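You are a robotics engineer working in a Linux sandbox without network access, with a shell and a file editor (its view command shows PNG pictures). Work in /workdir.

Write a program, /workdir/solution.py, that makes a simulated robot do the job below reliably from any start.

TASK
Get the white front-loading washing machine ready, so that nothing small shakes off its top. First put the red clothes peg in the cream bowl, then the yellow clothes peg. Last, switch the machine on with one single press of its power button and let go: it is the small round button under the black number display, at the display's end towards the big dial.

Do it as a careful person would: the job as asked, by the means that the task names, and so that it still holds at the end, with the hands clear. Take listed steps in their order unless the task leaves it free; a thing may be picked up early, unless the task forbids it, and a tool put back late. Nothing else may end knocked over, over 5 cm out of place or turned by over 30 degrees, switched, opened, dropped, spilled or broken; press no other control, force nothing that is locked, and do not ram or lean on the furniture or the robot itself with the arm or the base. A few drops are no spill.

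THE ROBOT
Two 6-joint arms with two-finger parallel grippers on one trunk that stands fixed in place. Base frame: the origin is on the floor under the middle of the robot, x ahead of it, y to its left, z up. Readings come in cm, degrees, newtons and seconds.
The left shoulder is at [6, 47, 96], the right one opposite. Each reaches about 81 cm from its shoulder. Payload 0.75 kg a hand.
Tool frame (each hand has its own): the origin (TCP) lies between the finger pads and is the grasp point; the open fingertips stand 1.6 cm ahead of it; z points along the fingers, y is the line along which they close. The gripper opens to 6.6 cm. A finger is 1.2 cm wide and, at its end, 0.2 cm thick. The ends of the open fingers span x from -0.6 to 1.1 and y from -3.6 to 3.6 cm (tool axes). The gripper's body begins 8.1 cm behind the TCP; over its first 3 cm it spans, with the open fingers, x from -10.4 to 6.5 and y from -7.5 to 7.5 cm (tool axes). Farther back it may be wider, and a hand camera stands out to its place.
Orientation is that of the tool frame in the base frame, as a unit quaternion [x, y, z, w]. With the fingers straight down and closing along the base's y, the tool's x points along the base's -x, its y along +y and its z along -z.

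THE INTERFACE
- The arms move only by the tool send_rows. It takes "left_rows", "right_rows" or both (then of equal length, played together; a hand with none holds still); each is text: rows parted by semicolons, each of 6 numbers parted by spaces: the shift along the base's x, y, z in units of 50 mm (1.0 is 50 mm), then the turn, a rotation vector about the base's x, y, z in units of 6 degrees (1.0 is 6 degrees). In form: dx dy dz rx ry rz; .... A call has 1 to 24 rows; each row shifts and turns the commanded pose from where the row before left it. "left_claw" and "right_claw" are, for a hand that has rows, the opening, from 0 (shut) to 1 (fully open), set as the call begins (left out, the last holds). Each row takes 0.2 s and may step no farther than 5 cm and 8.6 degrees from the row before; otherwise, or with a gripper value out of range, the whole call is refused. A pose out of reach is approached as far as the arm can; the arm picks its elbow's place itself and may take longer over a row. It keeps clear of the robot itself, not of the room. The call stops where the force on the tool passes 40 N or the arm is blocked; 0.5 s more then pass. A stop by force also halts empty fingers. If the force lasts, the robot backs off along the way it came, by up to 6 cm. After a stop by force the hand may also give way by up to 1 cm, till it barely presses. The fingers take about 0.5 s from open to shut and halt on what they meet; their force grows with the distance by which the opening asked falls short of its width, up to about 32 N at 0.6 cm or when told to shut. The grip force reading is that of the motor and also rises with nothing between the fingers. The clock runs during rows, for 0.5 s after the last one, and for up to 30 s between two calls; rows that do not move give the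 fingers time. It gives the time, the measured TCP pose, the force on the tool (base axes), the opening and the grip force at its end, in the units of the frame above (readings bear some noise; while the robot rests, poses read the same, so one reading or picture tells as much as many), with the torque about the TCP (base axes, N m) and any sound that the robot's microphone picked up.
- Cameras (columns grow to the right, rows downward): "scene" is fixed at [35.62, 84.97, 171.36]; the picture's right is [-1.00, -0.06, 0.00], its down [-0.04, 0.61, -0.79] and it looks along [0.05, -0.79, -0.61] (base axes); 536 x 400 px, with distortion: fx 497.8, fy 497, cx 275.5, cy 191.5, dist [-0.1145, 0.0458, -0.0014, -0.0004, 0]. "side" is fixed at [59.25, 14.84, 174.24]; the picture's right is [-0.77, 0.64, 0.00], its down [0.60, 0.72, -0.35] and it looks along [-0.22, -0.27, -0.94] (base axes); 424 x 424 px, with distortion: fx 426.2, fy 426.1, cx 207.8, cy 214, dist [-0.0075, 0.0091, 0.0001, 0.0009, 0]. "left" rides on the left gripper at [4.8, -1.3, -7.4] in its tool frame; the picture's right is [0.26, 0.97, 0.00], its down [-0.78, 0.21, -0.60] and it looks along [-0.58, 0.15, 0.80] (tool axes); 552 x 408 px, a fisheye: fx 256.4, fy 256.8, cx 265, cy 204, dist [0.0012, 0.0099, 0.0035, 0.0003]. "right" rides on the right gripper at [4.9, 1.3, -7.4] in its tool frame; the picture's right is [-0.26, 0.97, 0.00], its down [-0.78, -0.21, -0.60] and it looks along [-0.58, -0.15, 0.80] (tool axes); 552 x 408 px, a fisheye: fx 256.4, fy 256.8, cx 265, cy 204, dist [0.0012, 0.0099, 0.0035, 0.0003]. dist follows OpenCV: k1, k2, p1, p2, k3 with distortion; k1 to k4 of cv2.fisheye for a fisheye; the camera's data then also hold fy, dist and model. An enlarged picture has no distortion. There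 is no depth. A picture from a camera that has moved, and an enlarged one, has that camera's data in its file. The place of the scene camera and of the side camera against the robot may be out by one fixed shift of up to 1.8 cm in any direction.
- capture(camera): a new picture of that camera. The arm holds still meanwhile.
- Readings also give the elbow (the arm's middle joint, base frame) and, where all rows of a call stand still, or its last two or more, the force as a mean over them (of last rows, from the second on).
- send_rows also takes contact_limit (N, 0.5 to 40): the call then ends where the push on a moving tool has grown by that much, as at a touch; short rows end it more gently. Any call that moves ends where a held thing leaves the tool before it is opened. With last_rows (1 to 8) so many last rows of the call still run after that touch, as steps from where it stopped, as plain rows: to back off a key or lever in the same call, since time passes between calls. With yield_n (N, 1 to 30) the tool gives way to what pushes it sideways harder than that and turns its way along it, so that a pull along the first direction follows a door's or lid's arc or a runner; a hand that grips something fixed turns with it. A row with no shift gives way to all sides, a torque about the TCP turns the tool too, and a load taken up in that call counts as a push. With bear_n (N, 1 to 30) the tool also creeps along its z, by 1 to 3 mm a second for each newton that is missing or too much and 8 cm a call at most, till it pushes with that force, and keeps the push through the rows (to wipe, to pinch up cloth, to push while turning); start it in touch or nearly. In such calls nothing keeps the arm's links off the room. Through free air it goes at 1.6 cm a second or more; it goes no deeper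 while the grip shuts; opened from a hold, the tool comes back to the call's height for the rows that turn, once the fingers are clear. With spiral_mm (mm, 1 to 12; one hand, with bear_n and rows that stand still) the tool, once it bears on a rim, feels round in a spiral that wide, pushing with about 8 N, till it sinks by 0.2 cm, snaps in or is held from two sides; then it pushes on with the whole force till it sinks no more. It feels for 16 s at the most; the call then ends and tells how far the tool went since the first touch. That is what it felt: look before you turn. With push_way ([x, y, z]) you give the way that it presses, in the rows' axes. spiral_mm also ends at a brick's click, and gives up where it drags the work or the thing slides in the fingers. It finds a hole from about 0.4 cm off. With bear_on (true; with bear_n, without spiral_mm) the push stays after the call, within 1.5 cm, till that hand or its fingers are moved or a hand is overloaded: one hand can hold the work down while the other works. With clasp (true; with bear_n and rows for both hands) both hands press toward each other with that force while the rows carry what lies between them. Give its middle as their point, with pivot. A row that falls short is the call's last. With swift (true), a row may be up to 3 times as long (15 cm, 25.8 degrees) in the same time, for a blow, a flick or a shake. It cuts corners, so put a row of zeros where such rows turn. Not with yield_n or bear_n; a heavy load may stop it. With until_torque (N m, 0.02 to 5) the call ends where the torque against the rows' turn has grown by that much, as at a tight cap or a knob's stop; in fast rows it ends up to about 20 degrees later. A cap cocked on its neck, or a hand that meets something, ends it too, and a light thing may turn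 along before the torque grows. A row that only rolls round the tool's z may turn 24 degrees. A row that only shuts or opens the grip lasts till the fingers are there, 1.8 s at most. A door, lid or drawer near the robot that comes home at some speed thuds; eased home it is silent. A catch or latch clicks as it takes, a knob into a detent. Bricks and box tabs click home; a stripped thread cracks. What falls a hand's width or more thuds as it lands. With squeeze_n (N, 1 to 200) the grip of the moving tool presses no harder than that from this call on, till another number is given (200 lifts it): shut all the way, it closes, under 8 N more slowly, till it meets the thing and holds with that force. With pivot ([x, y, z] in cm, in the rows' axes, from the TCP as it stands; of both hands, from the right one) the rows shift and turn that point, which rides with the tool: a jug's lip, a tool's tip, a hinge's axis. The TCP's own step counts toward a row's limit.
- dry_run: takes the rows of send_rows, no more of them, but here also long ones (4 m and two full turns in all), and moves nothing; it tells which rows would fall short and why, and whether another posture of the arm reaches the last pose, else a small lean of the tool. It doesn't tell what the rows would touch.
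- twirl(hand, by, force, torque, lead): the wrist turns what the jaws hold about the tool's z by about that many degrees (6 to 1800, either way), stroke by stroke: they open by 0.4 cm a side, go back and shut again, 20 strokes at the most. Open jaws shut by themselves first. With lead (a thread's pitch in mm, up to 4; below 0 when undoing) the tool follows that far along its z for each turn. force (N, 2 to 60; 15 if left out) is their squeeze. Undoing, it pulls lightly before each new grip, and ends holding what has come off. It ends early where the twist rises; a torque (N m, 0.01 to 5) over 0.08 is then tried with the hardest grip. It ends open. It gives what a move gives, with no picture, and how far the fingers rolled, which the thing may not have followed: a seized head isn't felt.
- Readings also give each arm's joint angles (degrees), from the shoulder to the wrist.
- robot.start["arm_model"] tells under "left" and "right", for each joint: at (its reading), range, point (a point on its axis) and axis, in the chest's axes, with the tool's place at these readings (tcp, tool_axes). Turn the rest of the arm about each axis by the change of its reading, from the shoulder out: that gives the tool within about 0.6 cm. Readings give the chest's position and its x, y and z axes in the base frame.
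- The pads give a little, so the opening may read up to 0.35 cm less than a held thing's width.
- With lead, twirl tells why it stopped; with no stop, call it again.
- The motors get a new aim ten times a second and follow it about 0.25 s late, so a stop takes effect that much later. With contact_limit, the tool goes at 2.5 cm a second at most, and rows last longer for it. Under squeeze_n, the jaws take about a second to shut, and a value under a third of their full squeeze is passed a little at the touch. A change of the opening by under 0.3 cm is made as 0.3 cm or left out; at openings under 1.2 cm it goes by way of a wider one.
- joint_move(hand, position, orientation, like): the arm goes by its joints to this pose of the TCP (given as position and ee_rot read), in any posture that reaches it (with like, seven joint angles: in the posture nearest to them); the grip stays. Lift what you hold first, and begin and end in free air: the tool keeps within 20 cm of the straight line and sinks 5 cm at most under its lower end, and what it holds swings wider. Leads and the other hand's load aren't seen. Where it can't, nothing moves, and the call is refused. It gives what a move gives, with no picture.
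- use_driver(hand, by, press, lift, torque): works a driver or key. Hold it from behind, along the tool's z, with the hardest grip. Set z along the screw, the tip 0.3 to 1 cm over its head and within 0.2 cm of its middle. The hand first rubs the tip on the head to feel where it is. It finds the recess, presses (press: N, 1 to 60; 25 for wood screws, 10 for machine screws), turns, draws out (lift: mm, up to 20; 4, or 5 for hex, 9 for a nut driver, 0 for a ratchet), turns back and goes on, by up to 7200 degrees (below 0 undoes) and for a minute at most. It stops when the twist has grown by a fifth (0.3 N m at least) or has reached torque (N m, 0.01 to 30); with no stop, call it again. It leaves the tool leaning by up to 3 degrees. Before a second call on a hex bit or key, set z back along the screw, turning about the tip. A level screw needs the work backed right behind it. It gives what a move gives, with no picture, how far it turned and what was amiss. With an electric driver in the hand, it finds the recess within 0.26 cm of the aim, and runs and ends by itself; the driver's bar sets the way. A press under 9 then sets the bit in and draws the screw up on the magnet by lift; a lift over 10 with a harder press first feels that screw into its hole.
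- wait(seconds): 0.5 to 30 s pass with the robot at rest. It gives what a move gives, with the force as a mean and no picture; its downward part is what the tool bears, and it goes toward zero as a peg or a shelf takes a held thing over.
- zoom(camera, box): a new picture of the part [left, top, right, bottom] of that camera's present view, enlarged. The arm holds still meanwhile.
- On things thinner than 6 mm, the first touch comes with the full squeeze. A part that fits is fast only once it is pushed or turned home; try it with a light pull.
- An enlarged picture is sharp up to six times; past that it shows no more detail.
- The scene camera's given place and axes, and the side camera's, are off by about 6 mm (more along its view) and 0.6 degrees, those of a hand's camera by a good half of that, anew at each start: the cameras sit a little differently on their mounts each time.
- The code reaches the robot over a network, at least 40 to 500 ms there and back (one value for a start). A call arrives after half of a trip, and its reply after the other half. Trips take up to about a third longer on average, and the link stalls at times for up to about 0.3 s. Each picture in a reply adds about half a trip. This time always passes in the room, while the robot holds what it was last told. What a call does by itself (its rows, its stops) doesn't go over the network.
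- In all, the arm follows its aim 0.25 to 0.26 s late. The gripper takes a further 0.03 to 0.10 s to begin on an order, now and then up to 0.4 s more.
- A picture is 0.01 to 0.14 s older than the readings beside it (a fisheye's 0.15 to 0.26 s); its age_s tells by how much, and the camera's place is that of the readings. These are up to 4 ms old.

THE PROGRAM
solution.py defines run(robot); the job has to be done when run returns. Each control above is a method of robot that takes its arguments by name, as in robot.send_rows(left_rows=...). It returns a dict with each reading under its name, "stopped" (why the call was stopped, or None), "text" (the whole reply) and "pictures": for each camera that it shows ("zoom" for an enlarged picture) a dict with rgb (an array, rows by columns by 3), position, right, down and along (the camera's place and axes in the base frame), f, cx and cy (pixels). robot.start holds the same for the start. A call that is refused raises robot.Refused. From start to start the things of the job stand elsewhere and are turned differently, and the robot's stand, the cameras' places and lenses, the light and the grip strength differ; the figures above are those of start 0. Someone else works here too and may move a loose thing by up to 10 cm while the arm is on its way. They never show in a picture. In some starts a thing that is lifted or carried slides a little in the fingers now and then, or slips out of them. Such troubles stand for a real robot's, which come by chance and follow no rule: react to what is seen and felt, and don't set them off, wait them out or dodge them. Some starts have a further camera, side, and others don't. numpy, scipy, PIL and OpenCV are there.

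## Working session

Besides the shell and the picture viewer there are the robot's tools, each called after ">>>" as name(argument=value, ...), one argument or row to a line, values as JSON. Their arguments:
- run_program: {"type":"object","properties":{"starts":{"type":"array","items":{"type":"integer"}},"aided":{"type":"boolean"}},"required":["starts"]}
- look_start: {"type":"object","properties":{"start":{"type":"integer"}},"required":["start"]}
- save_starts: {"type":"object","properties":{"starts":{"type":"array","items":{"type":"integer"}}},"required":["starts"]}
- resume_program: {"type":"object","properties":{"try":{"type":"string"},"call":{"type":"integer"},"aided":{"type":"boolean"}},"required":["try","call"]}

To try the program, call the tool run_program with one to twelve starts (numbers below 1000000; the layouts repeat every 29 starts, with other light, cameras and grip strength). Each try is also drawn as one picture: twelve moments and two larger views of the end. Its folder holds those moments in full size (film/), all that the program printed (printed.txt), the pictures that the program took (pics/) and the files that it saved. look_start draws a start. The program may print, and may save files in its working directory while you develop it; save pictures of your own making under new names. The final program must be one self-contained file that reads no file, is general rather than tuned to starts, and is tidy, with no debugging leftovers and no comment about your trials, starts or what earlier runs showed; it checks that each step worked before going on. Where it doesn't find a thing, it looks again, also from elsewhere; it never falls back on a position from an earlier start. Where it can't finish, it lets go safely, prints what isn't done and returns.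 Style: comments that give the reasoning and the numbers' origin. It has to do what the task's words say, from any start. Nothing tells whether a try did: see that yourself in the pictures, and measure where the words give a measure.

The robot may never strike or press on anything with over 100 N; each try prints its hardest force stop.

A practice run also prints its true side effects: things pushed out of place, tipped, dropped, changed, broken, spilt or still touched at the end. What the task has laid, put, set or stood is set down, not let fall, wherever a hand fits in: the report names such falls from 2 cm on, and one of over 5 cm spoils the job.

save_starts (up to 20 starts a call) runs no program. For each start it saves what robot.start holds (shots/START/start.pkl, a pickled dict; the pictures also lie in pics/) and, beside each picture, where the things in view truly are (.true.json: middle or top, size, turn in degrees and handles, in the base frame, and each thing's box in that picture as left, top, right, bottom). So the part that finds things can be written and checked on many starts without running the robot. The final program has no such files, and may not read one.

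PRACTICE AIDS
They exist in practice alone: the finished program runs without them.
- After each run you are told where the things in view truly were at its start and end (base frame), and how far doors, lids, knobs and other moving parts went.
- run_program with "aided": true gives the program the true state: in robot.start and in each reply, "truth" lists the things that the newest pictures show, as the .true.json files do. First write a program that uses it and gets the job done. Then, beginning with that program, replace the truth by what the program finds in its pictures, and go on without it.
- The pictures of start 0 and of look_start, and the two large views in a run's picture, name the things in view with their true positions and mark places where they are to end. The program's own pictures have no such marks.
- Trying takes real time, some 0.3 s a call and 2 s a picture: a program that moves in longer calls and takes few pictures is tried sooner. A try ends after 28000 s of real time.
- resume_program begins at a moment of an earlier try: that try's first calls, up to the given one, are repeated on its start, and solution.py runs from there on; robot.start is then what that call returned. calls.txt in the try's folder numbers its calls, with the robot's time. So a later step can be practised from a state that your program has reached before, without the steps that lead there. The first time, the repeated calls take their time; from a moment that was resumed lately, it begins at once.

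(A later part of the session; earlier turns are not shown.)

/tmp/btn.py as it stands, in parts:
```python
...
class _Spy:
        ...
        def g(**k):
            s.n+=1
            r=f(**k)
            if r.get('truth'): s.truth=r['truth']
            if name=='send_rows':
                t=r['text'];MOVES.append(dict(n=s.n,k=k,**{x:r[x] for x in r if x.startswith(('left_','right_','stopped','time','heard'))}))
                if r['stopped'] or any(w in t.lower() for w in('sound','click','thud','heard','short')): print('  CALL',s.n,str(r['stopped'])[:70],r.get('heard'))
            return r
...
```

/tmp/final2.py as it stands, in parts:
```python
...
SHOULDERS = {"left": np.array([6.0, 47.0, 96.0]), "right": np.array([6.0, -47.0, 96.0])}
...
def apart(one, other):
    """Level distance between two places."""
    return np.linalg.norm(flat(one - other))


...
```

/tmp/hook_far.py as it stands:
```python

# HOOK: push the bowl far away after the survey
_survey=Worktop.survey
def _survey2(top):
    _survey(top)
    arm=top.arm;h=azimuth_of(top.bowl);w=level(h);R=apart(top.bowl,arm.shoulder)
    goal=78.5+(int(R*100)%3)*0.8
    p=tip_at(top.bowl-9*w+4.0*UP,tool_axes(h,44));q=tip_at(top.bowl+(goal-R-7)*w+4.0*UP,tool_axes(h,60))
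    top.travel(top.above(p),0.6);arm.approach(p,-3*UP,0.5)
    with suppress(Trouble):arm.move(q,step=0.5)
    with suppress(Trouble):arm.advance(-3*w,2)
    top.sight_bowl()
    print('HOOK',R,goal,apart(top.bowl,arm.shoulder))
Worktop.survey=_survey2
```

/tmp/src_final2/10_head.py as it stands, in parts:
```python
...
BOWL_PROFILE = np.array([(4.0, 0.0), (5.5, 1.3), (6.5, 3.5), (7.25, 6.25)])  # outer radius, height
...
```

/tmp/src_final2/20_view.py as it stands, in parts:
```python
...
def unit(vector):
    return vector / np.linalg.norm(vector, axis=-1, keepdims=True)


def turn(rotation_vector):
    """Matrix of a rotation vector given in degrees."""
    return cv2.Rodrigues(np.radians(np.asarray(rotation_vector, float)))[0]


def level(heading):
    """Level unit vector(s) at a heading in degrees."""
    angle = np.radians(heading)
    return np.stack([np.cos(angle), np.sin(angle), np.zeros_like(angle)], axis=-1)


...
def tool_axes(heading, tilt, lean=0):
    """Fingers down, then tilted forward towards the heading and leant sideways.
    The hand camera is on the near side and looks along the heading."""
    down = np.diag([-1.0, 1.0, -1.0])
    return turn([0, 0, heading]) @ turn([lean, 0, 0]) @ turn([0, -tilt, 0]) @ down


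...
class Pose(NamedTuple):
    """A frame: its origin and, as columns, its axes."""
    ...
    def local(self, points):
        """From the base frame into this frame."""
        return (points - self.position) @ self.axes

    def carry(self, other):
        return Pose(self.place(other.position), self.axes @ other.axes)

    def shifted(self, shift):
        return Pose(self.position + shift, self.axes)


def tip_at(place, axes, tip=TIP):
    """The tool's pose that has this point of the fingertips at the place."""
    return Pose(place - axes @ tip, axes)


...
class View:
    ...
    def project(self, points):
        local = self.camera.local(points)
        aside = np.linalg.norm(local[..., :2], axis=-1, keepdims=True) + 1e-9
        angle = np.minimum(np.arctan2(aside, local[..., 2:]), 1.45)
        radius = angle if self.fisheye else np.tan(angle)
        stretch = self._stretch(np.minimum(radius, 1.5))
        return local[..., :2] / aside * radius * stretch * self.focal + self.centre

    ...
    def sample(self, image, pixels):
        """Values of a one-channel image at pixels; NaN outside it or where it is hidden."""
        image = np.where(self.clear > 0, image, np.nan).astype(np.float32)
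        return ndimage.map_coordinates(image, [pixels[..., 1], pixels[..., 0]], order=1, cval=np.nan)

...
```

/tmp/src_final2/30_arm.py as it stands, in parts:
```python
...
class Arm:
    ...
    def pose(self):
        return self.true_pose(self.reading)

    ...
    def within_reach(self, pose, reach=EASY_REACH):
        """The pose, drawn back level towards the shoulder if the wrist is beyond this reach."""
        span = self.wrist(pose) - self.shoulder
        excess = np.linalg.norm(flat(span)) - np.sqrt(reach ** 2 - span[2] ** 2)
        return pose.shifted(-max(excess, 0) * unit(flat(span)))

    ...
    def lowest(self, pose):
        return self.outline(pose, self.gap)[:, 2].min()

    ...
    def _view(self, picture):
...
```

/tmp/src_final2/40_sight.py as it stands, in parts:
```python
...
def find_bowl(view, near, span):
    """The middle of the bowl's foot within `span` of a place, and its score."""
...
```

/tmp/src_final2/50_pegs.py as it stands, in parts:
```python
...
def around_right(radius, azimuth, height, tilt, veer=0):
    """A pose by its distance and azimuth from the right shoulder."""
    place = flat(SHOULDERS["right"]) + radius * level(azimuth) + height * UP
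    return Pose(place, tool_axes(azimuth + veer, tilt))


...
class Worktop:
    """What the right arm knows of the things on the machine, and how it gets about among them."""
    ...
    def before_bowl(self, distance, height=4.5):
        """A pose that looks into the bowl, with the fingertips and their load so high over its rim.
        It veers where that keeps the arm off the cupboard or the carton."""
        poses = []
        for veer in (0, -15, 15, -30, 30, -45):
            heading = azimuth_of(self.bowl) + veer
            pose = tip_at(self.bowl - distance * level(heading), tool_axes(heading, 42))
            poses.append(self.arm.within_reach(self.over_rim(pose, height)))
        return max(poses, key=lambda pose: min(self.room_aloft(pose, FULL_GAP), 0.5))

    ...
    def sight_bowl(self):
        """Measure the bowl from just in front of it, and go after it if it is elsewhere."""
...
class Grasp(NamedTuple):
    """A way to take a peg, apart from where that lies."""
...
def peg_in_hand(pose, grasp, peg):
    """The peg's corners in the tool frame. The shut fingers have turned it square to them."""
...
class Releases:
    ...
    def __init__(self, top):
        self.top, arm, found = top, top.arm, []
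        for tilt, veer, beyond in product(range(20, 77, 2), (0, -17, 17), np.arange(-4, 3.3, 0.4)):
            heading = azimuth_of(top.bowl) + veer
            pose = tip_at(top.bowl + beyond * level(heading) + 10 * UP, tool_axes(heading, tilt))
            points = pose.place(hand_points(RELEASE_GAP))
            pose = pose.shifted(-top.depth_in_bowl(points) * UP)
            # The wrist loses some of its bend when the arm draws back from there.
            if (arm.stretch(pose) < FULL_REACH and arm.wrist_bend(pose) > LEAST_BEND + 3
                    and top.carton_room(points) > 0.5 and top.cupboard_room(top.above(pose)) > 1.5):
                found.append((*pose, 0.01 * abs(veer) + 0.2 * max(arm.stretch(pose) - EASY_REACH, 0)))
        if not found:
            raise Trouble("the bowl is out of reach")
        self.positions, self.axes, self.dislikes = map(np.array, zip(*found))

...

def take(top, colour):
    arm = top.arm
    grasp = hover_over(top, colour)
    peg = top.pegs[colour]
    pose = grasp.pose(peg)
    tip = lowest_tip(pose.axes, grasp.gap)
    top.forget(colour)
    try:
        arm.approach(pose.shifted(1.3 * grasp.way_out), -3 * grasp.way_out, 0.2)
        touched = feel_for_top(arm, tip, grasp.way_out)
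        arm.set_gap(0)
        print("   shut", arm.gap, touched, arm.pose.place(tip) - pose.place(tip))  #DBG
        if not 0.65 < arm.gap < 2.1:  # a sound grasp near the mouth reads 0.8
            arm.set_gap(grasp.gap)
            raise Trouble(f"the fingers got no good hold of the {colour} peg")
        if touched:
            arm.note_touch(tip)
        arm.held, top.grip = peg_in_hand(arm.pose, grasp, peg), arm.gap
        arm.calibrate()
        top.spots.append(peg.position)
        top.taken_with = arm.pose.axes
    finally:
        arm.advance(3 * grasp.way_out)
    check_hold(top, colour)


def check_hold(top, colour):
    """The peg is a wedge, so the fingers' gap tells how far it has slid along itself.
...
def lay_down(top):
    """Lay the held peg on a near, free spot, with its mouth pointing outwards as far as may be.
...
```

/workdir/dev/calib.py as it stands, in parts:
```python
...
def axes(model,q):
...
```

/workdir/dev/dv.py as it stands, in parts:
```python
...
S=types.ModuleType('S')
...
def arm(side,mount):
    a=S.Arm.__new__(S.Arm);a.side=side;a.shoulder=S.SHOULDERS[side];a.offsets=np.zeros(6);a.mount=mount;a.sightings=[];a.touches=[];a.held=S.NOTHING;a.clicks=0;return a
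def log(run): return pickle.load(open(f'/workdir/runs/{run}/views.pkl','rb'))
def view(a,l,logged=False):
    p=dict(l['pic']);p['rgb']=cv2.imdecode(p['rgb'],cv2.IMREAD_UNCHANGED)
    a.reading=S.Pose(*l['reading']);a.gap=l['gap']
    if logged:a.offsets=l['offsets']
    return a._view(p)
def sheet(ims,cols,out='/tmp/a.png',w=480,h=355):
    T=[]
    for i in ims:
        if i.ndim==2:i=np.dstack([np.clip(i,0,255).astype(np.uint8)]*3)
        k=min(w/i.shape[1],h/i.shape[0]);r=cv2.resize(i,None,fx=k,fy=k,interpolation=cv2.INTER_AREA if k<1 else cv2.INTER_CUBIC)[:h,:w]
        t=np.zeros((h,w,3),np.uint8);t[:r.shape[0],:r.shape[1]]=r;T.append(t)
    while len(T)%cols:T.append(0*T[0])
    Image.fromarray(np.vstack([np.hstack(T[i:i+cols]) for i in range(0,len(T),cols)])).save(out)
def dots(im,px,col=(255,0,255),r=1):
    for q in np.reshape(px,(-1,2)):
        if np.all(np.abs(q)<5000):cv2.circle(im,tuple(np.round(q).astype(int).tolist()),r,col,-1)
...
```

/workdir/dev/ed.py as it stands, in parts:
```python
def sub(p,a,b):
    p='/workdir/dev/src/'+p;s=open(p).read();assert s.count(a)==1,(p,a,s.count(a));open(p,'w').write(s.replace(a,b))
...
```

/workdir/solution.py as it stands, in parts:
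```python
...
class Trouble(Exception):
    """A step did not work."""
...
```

View /tmp/a.png

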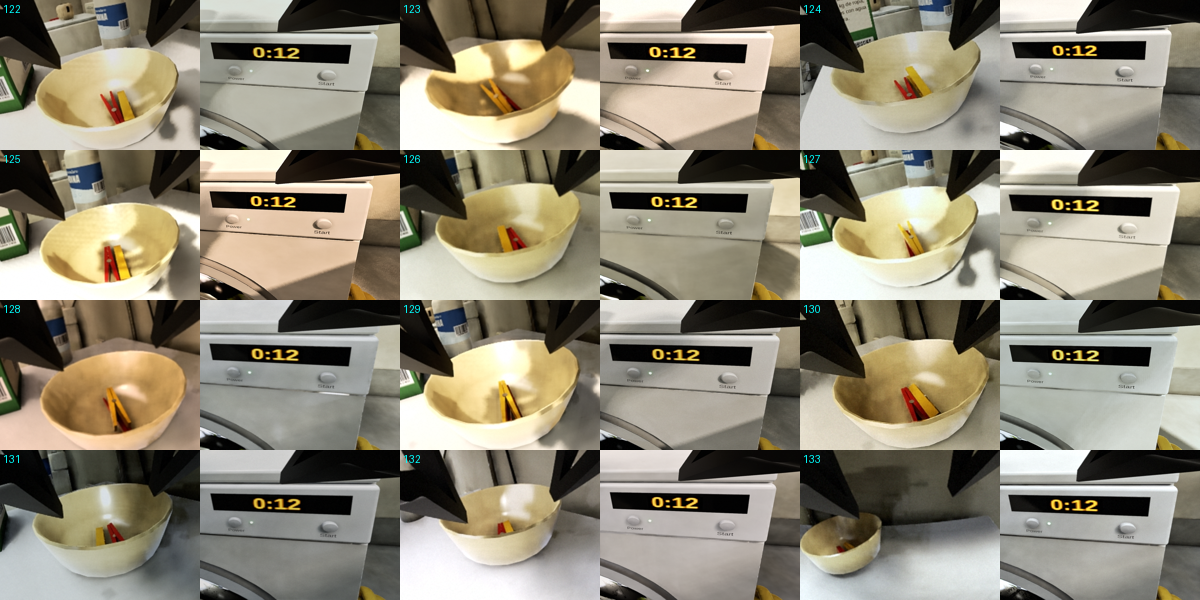

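```bash
cd /workdir; head -24 runs/033_start24/printed.txt | cut -c1-120; cd dev; python3 - <<'E'
from dv import *
L=log('033_start24')
prev=None
for l in L:
    for t in l['truth'] or []:
        if 'bowl' in t['name'] and tuple(t['centre'])!=prev:
            prev=tuple(t['centre']);print(l['n'],prev,round(S.apart(np.array(prev),S.SHOULDERS['right']),1))
E
```

```text
bowl [ 76.44 -21.55] [ 81.49 -16.2 ] 0.65
HOOK 81.68053254647167 80.1 81.62381329658164
grasp r [ 53.  -27.5] 12 [0.5, 0.0, 30.0, 0.0, 3.8] 0.0
   shut 1.1 True [ 0.08 -0.44  0.07]
bowl [ 81.59 -16.2 ] [ 87.49 -10.9 ] 0.23
bowl [ 79.94 -14.85] [ 87.94 -10.9 ] 0.2
bowl [ 79.84 -14.9 ] [87.89 -9.75] 0.15
bowl [ 79.99 -14.9 ] [ 81.74 -15.7 ] 0.15
bowl [ 79.94 -14.85] [ 81.59 -16.45] 0.14
Trying again, since the bowl was not found.
bowl [ 79.84 -14.85] [ 81.69 -15.75] 0.15
bowl [ 79.94 -14.85] [ 87.69 -10.8 ] 0.22
bowl [ 79.94 -14.85] [ 81.44 -16.45] 0.14
bowl [ 79.99 -14.85] [ 81.69 -16.05] 0.15
bowl [ 79.94 -14.85] [ 81.69 -16.05] 0.14
Trying again, since the bowl was not found.
bowl [ 79.94 -14.85] [ 81.39 -16.45] 0.14
bowl [ 79.84 -14.85] [ 81.84 -16.05] 0.15
bowl [ 79.94 -14.85] [ 81.79 -15.8 ] 0.15
bowl [ 79.94 -14.85] [ 81.79 -15.7 ] 0.13
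bowl [ 79.99 -14.85] [ 81.69 -15.8 ] 0.14
Trying again, since the bowl was not found.
bowl [ 79.94 -14.85] [ 81.39 -16.35] 0.14
bowl [ 79.94 -15.  ] [ 81.79 -15.85] 0.13
3 (76.0, -20.0, 88.2) 75.0
21 (81.2, -14.7, 88.2) 81.8
```

```bash
cd /workdir/dev; cat > vis.py <<'E'
from dv import *
l=[l for l in log('033_start24') if l['side']=='right' and l['pic'].get('model')=='fisheye'][0]
a=arm('right',np.zeros(3));v0=view(a,l);rel=S.Pose(a.reading.local(v0.camera.position),a.reading.axes.T@v0.camera.axes)
circle=S.level(np.arange(0,360,10));body=np.vstack([r*circle+h*S.UP for r,h in S.BOWL_PROFILE])
def share(R,tilt,g,dist=6):
    peg=S.Pose(S.around_right(55,25,85.5,0).position,S.turn([0,0,25+g[1]]));gr=S.Grasp(g[0],g[1],g[2],0,3.8,S.UP)
    a.held=S.peg_in_hand(gr.pose(peg),gr,peg);a.gap=1.0
    b=S.around_right(R,25,85,0).position
    p=S.tip_at(b-dist*S.level(25),S.tool_axes(25,tilt));p=a.within_reach(p.shifted((S.RIM_LEVEL+4.5-a.lowest(p))*S.UP));p=p.shifted(-1.5*S.UP)
    a.reading=p;c=p.carry(rel);pic=dict(l['pic']);pic.update(rgb=v0.rgb,position=c.position,right=c.axes[:,0],down=c.axes[:,1],along=c.axes[:,2]);v=a._view(pic)
    px=v.project(b+body);out=S.unit(circle[:,:2]/np.ptp(px,axis=0));o=px[np.argmax(px@out.T,axis=0)]
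    one=np.ones(v.clear.shape);return np.isfinite(v.sample(one,o+5*out)+v.sample(one,o-5*out)).mean()
for R in (60,68,72,75,78,80,82):
    print(R,*[np.array([share(R,t,g) for t in (42,46,50,54,58)]) for g in ((0.5,0,30),(2.4,0,0),(2.4,0,35),(0.5,180,45))])
E
python3 vis.py
```

```text
60 [0.81 0.89 0.83 0.72 0.69] [0.75 0.69 0.61 0.64 0.61] [0.67 0.75 0.64 0.61 0.61] [0.78 0.83 0.94 0.83 0.72]
68 [0.81 0.89 0.83 0.72 0.69] [0.75 0.69 0.61 0.64 0.61] [0.67 0.75 0.64 0.61 0.61] [0.78 0.83 0.94 0.83 0.72]
72 [0.81 0.89 0.83 0.72 0.69] [0.75 0.69 0.61 0.64 0.61] [0.67 0.75 0.64 0.61 0.61] [0.78 0.83 0.94 0.83 0.72]
75 [0.81 0.89 0.83 0.72 0.69] [0.81 0.69 0.61 0.64 0.61] [0.67 0.75 0.64 0.61 0.61] [0.78 0.83 0.94 0.83 0.72]
78 [0.56 0.86 0.83 0.72 0.69] [0.75 0.83 0.64 0.64 0.61] [0.53 0.72 0.69 0.61 0.61] [0.64 0.78 0.89 0.83 0.72]
80 [0.44 0.67 0.92 0.83 0.69] [0.67 0.81 0.83 0.67 0.64] [0.44 0.64 0.78 0.61 0.61] [0.5  0.69 0.86 0.94 0.72]
82 [0.28 0.53 0.81 0.97 0.75] [0.56 0.75 0.83 0.67 0.61] [0.31 0.53 0.72 0.81 0.58] [0.33 0.58 0.78 0.94 1.  ]
```

```bash
cd /workdir/dev; python3 - <<'E'
from ed import *
sub('50_pegs.py','''        poses = []
        for veer in (0, -15, 15, -30, 30, -45):
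''','''        # The hand falls short of a far bowl, which the fingers then hide unless they point higher.
        tilt, poses = np.interp(apart(self.bowl, self.arm.shoulder), (76, 80), (42, 50)), []
        for veer in (0, -15, 15, -30, 30, -45):
''')
sub('50_pegs.py','tool_axes(heading, 42))\n            poses.append','tool_axes(heading, tilt))\n            poses.append')
E
./build.sh dev; cat mj.py
```

```text
1517 ../solution.py
from dv import *
import sys
from scipy.spatial.transform import Rotation as R
run,lo,hi=sys.argv[1],int(sys.argv[2]),int(sys.argv[3]);a=arm('right',None)
for m in pickle.load(open(f'/workdir/runs/{run}/moves.pkl','rb')):
    k=m['k'].get('right_rows')
    if k and lo<=m['n']<=hi:
        rows=np.array([r.split() for r in k.split(';')],float);A=R.from_quat(m['right_ee_rot']).as_matrix();p=np.array(m['right_position']);P=S.Pose(p,A)
        print(m['n'],len(rows),'d',(rows[:,:3].sum(0)*5).round(1),'t',(rows[:,3:].sum(0)*6).round(),'at',p.round(1),'veer %.0f tilt %.0f'%(S.wrap(S.hand_heading(P)-S.azimuth_of(p)),np.degrees(np.arccos(-A[2,2]))),'elbow',m['right_elbow'],'model',a.elbow(P).round(1),np.round(m['right_joint angles']),'STOP' if m['stopped'] else '')
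```

>>> run_program(
  starts=[24,128,132],
  aided=true,
)

```text
start 24: the program ran to its end; ended at 246 s after 144 calls; force stops 0; side effects: clothes peg was let fall 3 cm into its place; picture: runs/043_start24/film.png
truly, at the start (base frame, cm): clothes peg middle [52.9, -27.0, 85.5], turned 13.0 degrees; crumb bowl middle [76.0, -20.0, 88.2], turned -155.0 degrees; clothes peg middle [60.7, -10.9, 85.5], turned -1.0 degrees; right laundry drawer middle [54.4, -43.1, 129.6], slid to 0.0 (shut 0.0, open 21.8); washing machine start button middle [35.3, -11.9, 76.0], slid to -0.0 (shut 0.0, open 0.2); clothes peg jaw middle [52.9, -26.1, 85.5], turned to -0.0 degrees (shut 0.0, open 14.0); washing machine program dial middle [53.1, 7.0, 77.6], turned to 0.0 degrees (shut 0.0, open 315.0); clothes peg jaw middle [60.9, -10.1, 85.5], turned to -0.0 degrees (shut 0.0, open 14.0)
truly, at the end (base frame, cm): clothes peg middle [81.6, -28.5, 85.9], turned -2.0 degrees; crumb bowl middle [81.4, -27.6, 88.2], turned -155.0 degrees; clothes peg middle [81.3, -29.5, 86.1], turned -4.0 degrees; washing machine power button middle [42.7, -4.5, 76.0], slid to -0.0 (shut 0.0, open 0.2); washing machine start button middle [35.3, -11.9, 76.0], slid to -0.0 (shut 0.0, open 0.2); washing machine program dial middle [53.1, 7.0, 77.6], turned to 0.0 degrees (shut 0.0, open 315.0); right laundry drawer middle [54.4, -43.1, 129.6], slid to 0.0 (shut 0.0, open 21.8); clothes peg jaw middle [81.5, -29.1, 86.8], turned to -0.0 degrees (shut 0.0, open 14.0)
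truly, parts that move: right laundry drawer slides from 0 (shut) to 218 (open) mm: 0 at the start, 0 to 0 on the way, 0 at the end; washing machine start button slides from 0 (shut) to 2 (open) mm: -0 at the start, -0 to -0 on the way, -0 at the end; clothes peg jaw turns from 0 (shut) to 14 (open) degrees: -0 at the start, -0 to -0 on the way, -0 at the end; washing machine program dial turns from 0 (shut) to 315 (open) degrees: 0 at the start, 0 to 0 on the way, 0 at the end; clothes peg jaw turns from 0 (shut) to 14 (open) degrees: -0 at the start, -0 to -0 on the way, -0 at the end; clothes peg jaw turns from 0 (shut) to 14 (open) degrees: -0 at the start, -0 to -0 on the way, -0 at the end; washing machine power button slides from 0 (shut) to 2 (open) mm: -0 at the start, -0 to 2 on the way, -0 at the end; washing machine soap drawer slides from 0 (shut) to 200 (open) mm: 0 at the start, 0 to 0 on the way, 0 at the end
bowl [ 76.44 -21.55] [ 81.54 -29.05] 0.66
grasp r [ 53.  -27.5] 12 [2.4, 0.0, 0.0, 0.0, 3.8] 0.0
   shut 0.84 True [ 0.19 -0.46  0.08]
release 4.3 tilt 64 58.8
in r 2.2 
grasp y [ 61.  -11.8] -3 [0.5, 0.0, 40.0, 0.0, 3.8] 0.0
   shut 1.06 True [0.06 0.04 0.14]
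bowl [ 81.69 -28.9 ] [ 81.79 -28.65] 0.21
laid [ 53.01 -27.55] 8
grasp y [ 53.  -27.5] 8 [2.4, 0.0, 15.0, 0.0, 3.8] 0.0
   shut 0.84 True [ 0.18 -0.37  0.05]
release 4.8 tilt 64 59.0
in y 2.7 [0.28 0.31 0.39]
attitude (17, 42) [-0.   -0.2  -0.07 -1.89  1.91 -1.31]
  CALL 139 None click
   pressed 1 0.1 [-0.55 -0.07 -0.29]
lit 0.43
Both pegs are in the bowl, and the machine is on.
calls 144 views 42

start 128: the program ran to its end; ended at 175 s after 115 calls; force stops 0; side effects: none; picture: runs/043_start128/film.png
truly, at the start (base frame, cm): clothes peg middle [52.0, -28.2, 85.5], turned 149.0 degrees; crumb bowl middle [71.0, -15.5, 88.2], turned 125.0 degrees; clothes peg middle [61.2, 3.6, 85.5], turned 57.0 degrees; washing machine power button middle [39.2, -1.0, 76.0], slid to -0.0 (shut 0.0, open 0.2); washing machine start button middle [31.7, -8.4, 76.0], slid to -0.0 (shut 0.0, open 0.2); washing machine program dial middle [49.5, 10.6, 77.6], turned to 0.0 degrees (shut 0.0, open 315.0); clothes peg jaw middle [60.6, 4.1, 85.5], turned to -0.0 degrees (shut 0.0, open 14.0)
truly, at the end (base frame, cm): clothes peg middle [70.7, -15.2, 85.9], turned -149.0 degrees; crumb bowl middle [71.0, -15.5, 88.2], turned 125.0 degrees; clothes peg middle [71.9, -15.5, 86.9], turned 23.0 degrees; washing machine power button middle [39.2, -1.0, 76.0], slid to -0.0 (shut 0.0, open 0.2); washing machine start button middle [31.7, -8.4, 76.0], slid to -0.0 (shut 0.0, open 0.2); washing machine program dial middle [49.5, 10.6, 77.6], turned to 0.0 degrees (shut 0.0, open 315.0); right laundry drawer middle [50.8, -39.5, 129.6], slid to 0.0 (shut 0.0, open 21.8); clothes peg jaw middle [71.0, -16.0, 85.9], turned to -0.0 degrees (shut 0.0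, open 14.0); clothes peg jaw middle [71.7, -14.7, 87.0], turned to -0.0 degrees (shut 0.0, open 14.0)
truly, parts that move: washing machine power button slides from 0 (shut) to 2 (open) mm: -0 at the start, -0 to 2 on the way, -0 at the end; washing machine start button slides from 0 (shut) to 2 (open) mm: -0 at the start, -0 to -0 on the way, -0 at the end; washing machine program dial turns from 0 (shut) to 315 (open) degrees: 0 at the start, 0 to 0 on the way, 0 at the end; clothes peg jaw turns from 0 (shut) to 14 (open) degrees: -0 at the start, -0 to -0 on the way, -0 at the end; right laundry drawer slides from 0 (shut) to 218 (open) mm: 0 at the start, 0 to 0 on the way, 0 at the end; clothes peg jaw turns from 0 (shut) to 14 (open) degrees: -0 at the start, -0 to -0 on the way, -0 at the end; clothes peg jaw turns from 0 (shut) to 14 (open) degrees: -0 at the start, -0 to -0 on the way, -0 at the end; washing machine soap drawer slides from 0 (shut) to 200 (open) mm: 0 at the start, 0 to 0 on the way, 0 at the end
grasp r [ 51.7 -28.9] 149 [0.5, 180.0, 30.0, 0.0, 3.8] 0.0
   shut 1.2 True [0.   0.1  0.18]
release 3.5 tilt 48 58.8
in r 5.6 
grasp y [61.4  3.7] 57 [-1.0, -5.0, 50.0, 0.0, 4.0] 0.0
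   shut 1.22 True [-0.23  0.38  0.19]
release 3.7 tilt 46 58.5
in y 7.5 [0.26 0.28 0.47]
attitude (17, 42) [-0.    0.24 -0.48  2.82 -1.74  0.38]
  CALL 110 None click
   pressed 1 0.04 [-0.57  0.15 -0.22]
lit 0.48
Both pegs are in the bowl, and the machine is on.
calls 115 views 36

start 132: the program ran to its end; ended at 194 s after 113 calls; force stops 0; side effects: none; picture: runs/043_start132/film.png
truly, at the start (base frame, cm): clothes peg middle [46.6, -26.8, 85.5], turned 93.0 degrees; crumb bowl middle [69.1, -21.6, 88.2], turned 138.0 degrees; clothes peg middle [61.2, -7.6, 85.5], turned 42.0 degrees; washing machine power button middle [39.2, -1.0, 76.0], slid to -0.0 (shut 0.0, open 0.2); clothes peg jaw middle [45.8, -26.8, 85.5], turned to -0.0 degrees (shut 0.0, open 14.0); right laundry drawer middle [50.8, -39.5, 129.6], slid to 0.0 (shut 0.0, open 21.8); washing machine start button middle [31.7, -8.4, 76.0], slid to -0.0 (shut 0.0, open 0.2); washing machine program dial middle [49.5, 10.6, 77.6], turned to 0.0 degrees (shut 0.0, open 315.0); clothes peg jaw middle [60.8, -6.9, 85.5], turned to -0.0 degrees (shut 0.0, open 14.0)
truly, at the end (base frame, cm): clothes peg middle [77.6, -23.5, 86.0], turned 17.0 degrees; crumb bowl middle [77.3, -22.7, 88.2], turned 138.0 degrees; clothes peg middle [77.9, -22.4, 86.9], turned 64.0 degrees; washing machine power button middle [39.2, -1.0, 76.0], slid to -0.0 (shut 0.0, open 0.2); washing machine start button middle [31.7, -8.4, 76.0], slid to -0.0 (shut 0.0, open 0.2); washing machine program dial middle [49.5, 10.6, 77.6], turned to 0.0 degrees (shut 0.0, open 315.0); right laundry drawer middle [50.8, -39.5, 129.6], slid to 0.0 (shut 0.0, open 21.8); clothes peg jaw middle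 [77.2, -21.9, 86.8], turned to -0.0 degrees (shut 0.0, open 14.0); clothes peg jaw middle [77.5, -22.7, 85.9], turned to -0.0 degrees (shut 0.0, open 14.0)
truly, parts that move: washing machine power button slides from 0 (shut) to 2 (open) mm: -0 at the start, -0 to 2 on the way, -0 at the end; clothes peg jaw turns from 0 (shut) to 14 (open) degrees: -0 at the start, -0 to -0 on the way, -0 at the end; right laundry drawer slides from 0 (shut) to 218 (open) mm: 0 at the start, 0 to 0 on the way, 0 at the end; washing machine start button slides from 0 (shut) to 2 (open) mm: -0 at the start, -0 to -0 on the way, -0 at the end; washing machine program dial turns from 0 (shut) to 315 (open) degrees: 0 at the start, 0 to 0 on the way, 0 at the end; clothes peg jaw turns from 0 (shut) to 14 (open) degrees: -0 at the start, -0 to -0 on the way, -0 at the end; clothes peg jaw turns from 0 (shut) to 14 (open) degrees: -0 at the start, -0 to -0 on the way, -0 at the end; clothes peg jaw turns from 0 (shut) to 14 (open) degrees: -0 at the start, -0 to -0 on the way, -0 at the end
bowl [ 69.54 -23.25] [ 77.49 -24.05] 0.63
grasp r [ 45.6 -27.2] 91 [1.5, 0.0, 5.0, 0.0, 3.8] 0.0
   shut 0.95 True [ 0.01  0.07 -0.06]
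release 3.9 tilt 56 58.9
in r 4.7 
grasp y [61.2 -8.1] 41 [1.5, 0.0, 40.0, 0.0, 3.8] 0.0
   shut 0.95 True [0.09 0.17 0.17]
bowl [ 77.04 -24.05] [ 77.04 -24.1 ] 0.34
release 4.3 tilt 58 58.8
in y 14.9 [0.22 0.38 0.47]
attitude (17, 42) [ 0.    0.31 -0.43  1.56 -0.83 -1.78]
  CALL 108 None click
   pressed 1 0 [-0.72 -0.09 -0.21]
lit 0.44
Both pegs are in the bowl, and the machine is on.
calls 113 views 36
```

```bash
cd /workdir/dev; python3 - <<'E'
from dv import *
ims=[]
for run,b in (('043_start24',[81.7,-28.8,85]),('043_start132',[77.04,-24.1,85])):
  for l in log(run):
    if l['side']=='right' and l['pic'].get('model')=='fisheye' and l['gap']<1.5:
        a=arm('right',l['mount']);v=view(a,l,True)
        if S.apart(a.pose.position,np.array(b))>12: continue
        c,sc=S.find_bowl(v,np.array(b,float),1.2);tilt=np.degrees(np.arccos(-a.pose.axes[2,2]))
        print(run,l['n'],round(sc,2),round(tilt),a.pose.position)
        if tilt<51 and sc<0.45 and len(ims)<3:
            im=v.rgb.copy();im[v.clear==0]//=2
            circle=S.level(np.arange(0,360,10));dots(im,v.project(c+np.vstack([r*circle+h*S.UP for r,h in S.BOWL_PROFILE[[0,3]]])));ims.append(im[:260,100:450])
sheet(ims,3,w=350,h=260)
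E
```

```text
043_start24 43 0.77 45 [ 71.27 -29.87 101.  ]
043_start24 45 0.36 63 [ 78.94 -29.51  99.28]
043_start24 71 0.3 43 [ 72.09 -29.45  95.45]
043_start24 103 0.66 45 [ 71.59 -29.31  99.67]
043_start24 105 0.39 63 [ 79.19 -29.42  98.71]
043_start132 49 0.38 55 [ 75.83 -24.24  98.55]
043_start132 74 0.4 39 [ 70.49 -25.98  94.68]
043_start132 76 0.39 57 [ 76.7  -23.96  96.36]
```

View /tmp/a.png

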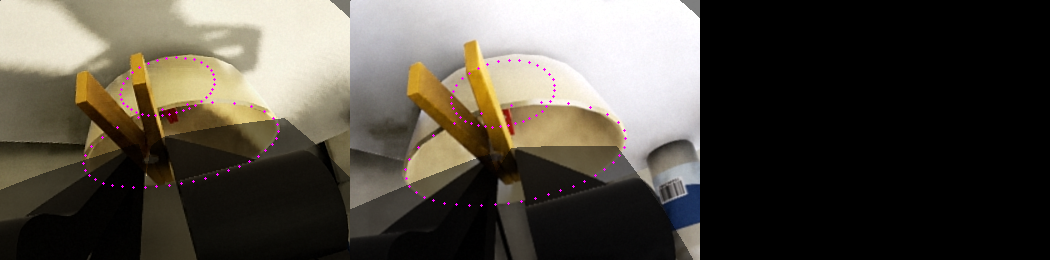

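```bash
cd /workdir/dev; python3 - <<'E'
from ed import *
sub('50_pegs.py','(76, 80), (42, 50))','(73, 80), (42, 52))')
sub('50_pegs.py','''        take(top, colour)
    top.sight_bowl()
    check_hold(top, colour)
''','''        take(top, colour)
    try:
        top.sight_bowl()
    except Trouble:  # the peg may hide too much of a bowl that has moved, so look with an empty hand
        check_hold(top, colour)
        top.pegs[colour] = lay_down(top)
        top.sight_bowl()
        raise
    check_hold(top, colour)
''')
E
./build.sh dev; cat /tmp/hook_far.py >> ../solution.py; cat >> ../solution.py <<'E'
_sb=Worktop.sight_bowl;_once=[]
def _sb2(top):
    _sb(top)
    if len(top.arm.held) and not _once:
        _once.append(1);top.bowl=top.bowl+np.array([-1.6,1.4,0]);raise Trouble('HOOK bowl not found')
Worktop.sight_bowl=_sb2
E
```

```text
1523 ../solution.py
```

>>> run_program(
  starts=[111,119],
  aided=true,
)

```text
start 111: the program ran to its end; ended at 367 s after 230 calls; force stops 0; side effects: clothes peg was let fall 4 cm into its place; clothes peg was let fall 4 cm into its place; picture: runs/044_start111/film.png
truly, at the start (base frame, cm): clothes peg middle [52.9, -27.0, 85.5], turned 13.0 degrees; crumb bowl middle [76.0, -20.0, 88.2], turned -155.0 degrees; clothes peg middle [60.7, -10.9, 85.5], turned -1.0 degrees; washing machine power button middle [42.7, -4.5, 76.0], slid to -0.0 (shut 0.0, open 0.2); clothes peg jaw middle [52.9, -26.1, 85.5], turned to -0.0 degrees (shut 0.0, open 14.0); washing machine start button middle [35.3, -11.9, 76.0], slid to -0.0 (shut 0.0, open 0.2); clothes peg jaw middle [60.9, -10.1, 85.5], turned to -0.0 degrees (shut 0.0, open 14.0); right laundry drawer middle [54.4, -43.1, 129.6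], slid to 0.0 (shut 0.0, open 21.8); washing machine program dial middle [53.1, 7.0, 77.6], turned to 0.0 degrees (shut 0.0, open 315.0)
truly, at the end (base frame, cm): clothes peg middle [80.8, -19.6, 86.0], turned 32.0 degrees; crumb bowl middle [80.4, -19.1, 88.2], turned -143.0 degrees; clothes peg middle [80.8, -18.2, 86.9], turned -38.0 degrees; washing machine power button middle [42.7, -4.5, 76.0], slid to -0.0 (shut 0.0, open 0.2); washing machine start button middle [35.3, -11.9, 76.0], slid to -0.0 (shut 0.0, open 0.2); washing machine program dial middle [53.1, 7.0, 77.6], turned to 0.0 degrees (shut 0.0, open 315.0); right laundry drawer middle [54.4, -43.1, 129.6], slid to 0.0 (shut 0.0, open 21.8)
truly, parts that move: washing machine power button slides from 0 (shut) to 2 (open) mm: -0 at the start, -0 to 1.5 on the way, -0 at the end; clothes peg jaw turns from 0 (shut) to 14 (open) degrees: -0 at the start, -0 to -0 on the way, -0 at the end; washing machine start button slides from 0 (shut) to 2 (open) mm: -0 at the start, -0 to -0 on the way, -0 at the end; clothes peg jaw turns from 0 (shut) to 14 (open) degrees: -0 at the start, -0 to -0 on the way, -0 at the end; right laundry drawer slides from 0 (shut) to 218 (open) mm: 0 at the start, 0 to 0 on the way, 0 at the end; washing machine program dial turns from 0 (shut) to 315 (open) degrees: 0 at the start, 0 to 0 on the way, 0 at the end; washing machine soap drawer slides from 0 (shut) to 200 (open) mm: 0 at the start, 0 to 0 on the way, 0 at the end; clothes peg jaw turns from 0 (shut) to 14 (open) degrees: -0 at the start, -0 to -0 on the way, -0 at the end
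bowl [ 76.59 -21.15] [ 80.99 -20.35] 0.49
HOOK 75.17401228151788 80.1 79.39291407858263
grasp r [ 53.1 -27.5] 12 [0.5, 0.0, 30.0, 0.0, 3.8] 0.0
   shut 1.05 True [ 0.17 -0.27  0.14]
laid [ 53.12 -27.46] 22
Trying again, since HOOK bowl not found.
in r 0.0 
in r 0.0 
grasp r [ 53.3 -27.6] 20 [0.5, 0.0, 30.0, 0.0, 3.8] 0.0
   shut 1.09 True [ 0.14 -0.4   0.12]
laid [ 53.12 -27.46] 21
grasp r [ 53.1 -27.5] 21 [2.4, 0.0, 0.0, 0.0, 3.8] 0.0
   shut 0.84 True [ 0.33 -0.76  0.07]
release 5.2 tilt 76 58.5
in r 0.0 
in r 2.3 
grasp y [ 61.3 -11.7] -2 [0.5, 0.0, 40.0, 0.0, 3.8] 0.0
   shut 1.07 True [-0.01  0.18  0.16]
laid [ 53.12 -27.46] 8
grasp y [ 53.1 -27.5] 8 [1.5, 0.0, 0.0, 0.0, 3.8] 0.0
   shut 0.94 True [ 0.15 -0.46  0.04]
release 5.6 tilt 70 58.9
in y 9.4 [0.23 0.3  0.54]
attitude (17, 42) [ 0.   -0.22 -0.24 -1.72  1.57 -0.49]
  CALL 225 None click
   pressed 1 0.01 [-1.24 -0.03 -0.25]
lit 0.42
Both pegs are in the bowl, and the machine is on.
calls 230 views 66

start 119: the program ran to its end; ended at 362 s after 233 calls; force stops 0; side effects: crumb bowl was pushed out of place; clothes peg was let fall 3 cm into its place; clothes peg was let fall 3 cm into its place; picture: runs/044_start119/film.png
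truly, at the start (base frame, cm): clothes peg middle [51.6, -24.2, 85.5], turned 2.0 degrees; crumb bowl middle [75.2, -21.9, 88.2], turned -13.0 degrees; clothes peg middle [57.8, -8.6, 85.5], turned 152.0 degrees; washing machine power button middle [39.2, -1.0, 76.0], slid to -0.0 (shut 0.0, open 0.2); clothes peg jaw middle [51.7, -23.4, 85.5], turned to -0.0 degrees (shut 0.0, open 14.0); washing machine start button middle [31.7, -8.4, 76.0], slid to -0.0 (shut 0.0, open 0.2); right laundry drawer middle [50.8, -39.5, 129.6], slid to 0.0 (shut 0.0, open 21.8); clothes peg jaw middle [57.3, -9.3, 85.5], turned to -0.0 degrees (shut 0.0, open 14.0); washing machine program dial middle [49.5, 10.6, 77.6], turned to 0.0 degrees (shut 0.0, open 315.0)
truly, at the end (base frame, cm): clothes peg middle [77.0, -13.5, 85.9], turned 22.0 degrees; crumb bowl middle [77.0, -13.7, 88.2], turned -13.0 degrees; clothes peg middle [78.4, -14.1, 86.4], turned 46.0 degrees; washing machine power button middle [39.2, -1.0, 76.0], slid to -0.0 (shut 0.0, open 0.2); washing machine start button middle [31.7, -8.4, 76.0], slid to -0.0 (shut 0.0, open 0.2); washing machine program dial middle [49.5, 10.6, 77.6], turned to 0.0 degrees (shut 0.0, open 315.0); right laundry drawer middle [50.8, -39.5, 129.6], slid to 0.0 (shut 0.0, open 21.8); clothes peg jaw middle [76.8, -12.6, 85.9], turned to -0.0 degrees (shut 0.0, open 14.0)
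truly, parts that move: washing machine power button slides from 0 (shut) to 2 (open) mm: -0 at the start, -0 to 0.9 on the way, -0 at the end; clothes peg jaw turns from 0 (shut) to 14 (open) degrees: -0 at the start, -0 to -0 on the way, -0 at the end; washing machine start button slides from 0 (shut) to 2 (open) mm: -0 at the start, -0 to -0 on the way, -0 at the end; right laundry drawer slides from 0 (shut) to 218 (open) mm: 0 at the start, 0 to 0 on the way, 0 at the end; clothes peg jaw turns from 0 (shut) to 14 (open) degrees: -0 at the start, -0 to -0 on the way, -0 at the end; washing machine program dial turns from 0 (shut) to 315 (open) degrees: 0 at the start, 0 to 0 on the way, 0 at the end; washing machine soap drawer slides from 0 (shut) to 200 (open) mm: 0 at the start, 0 to 0 on the way, 0 at the end; washing machine drum turns from 0 (shut) to 120 (open) degrees: 0 at the start, 0 to 0 on the way, 0 at the end
bowl [ 76.19 -21.15] [ 71.74 -16.9 ] 0.45
bowl [ 70.94 -15.6 ] [ 77.69 -13.05] 0.7
HOOK 72.13271242809213 79.3 79.09422030991611
grasp r [ 51.9 -23.5] 3 [0.5, 0.0, 30.0, 0.0, 3.8] 0.0
   shut 1.09 True [ 0.04 -0.68  0.14]
laid [ 51.79 -23.43] 23
Trying again, since HOOK bowl not found.
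in r 0.0 
in r 0.0 
grasp r [ 51.8 -23.4] 21 [0.5, 0.0, 30.0, 0.0, 3.8] 0.0
   shut 1.09 True [ 0.29 -0.5   0.07]
laid [ 51.79 -23.43] 32
grasp r [ 51.8 -23.4] 32 [2.4, 0.0, 0.0, 0.0, 3.8] 0.0
   shut 0.84 True [ 0.24 -0.39  0.04]
release 4.9 tilt 72 58.8
in r 4.1 
grasp y [57.6 -8.6] 153 [0.5, 190.0, 50.0, 0.0, 4.1] 0.0
   shut 1.12 True [ 0.05 -0.11  0.07]
laid [ 51.54 -23.69] 113
grasp y [ 51.5 -23.7] 113 [1.5, 0.0, 0.0, 0.0, 3.8] 0.0
   shut 0.99 True [0.1  0.01 0.04]
release 5.3 tilt 64 58.7
in y 7.5 [0.2  0.26 0.52]
attitude (17, 42) [-0.    0.15 -0.21  2.12  0.52 -0.83]
  CALL 228 None click
   pressed 1 0.05 [-0.72 -0.14 -0.16]
lit 0.43
Both pegs are in the bowl, and the machine is on.
calls 233 views 65
```

```bash
cd /workdir && cat dev/build.sh && dev/build.sh && grep -n -i -E "DBG|HOOK|truth|start [0-9]|open\(" solution.py; awk 'length>110' solution.py | head; python3 -c "import ast;ast.parse(open('solution.py').read());print('ok')"; wc -l solution.py; diff /tmp/final2.py solution.py
```

```text
#!/bin/sh
cd /workdir/dev
if [ "$1" = dev ]; then cat src/*.py harness.py > ../solution.py; else cat src/*.py | grep -v '#DBG' > ../solution.py; fi
python3 -c "import ast;ast.parse(open('/workdir/solution.py').read())" && wc -l ../solution.py
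1477 ../solution.py
ok
1477 solution.py
831c831,832
<         poses = []
---
>         # The hand falls short of a far bowl, which the fingers then hide unless they point higher.
>         tilt, poses = np.interp(apart(self.bowl, self.arm.shoulder), (73, 80), (42, 52)), []
834c835
<             pose = tip_at(self.bowl - distance * level(heading), tool_axes(heading, 42))
---
>             pose = tip_at(self.bowl - distance * level(heading), tool_axes(heading, tilt))
1277c1278,1284
<     top.sight_bowl()
---
>     try:
>         top.sight_bowl()
>     except Trouble:  # the peg may hide too much of a bowl that has moved, so look with an empty hand
>         check_hold(top, colour)
>         top.pegs[colour] = lay_down(top)
>         top.sight_bowl()
>         raise
```

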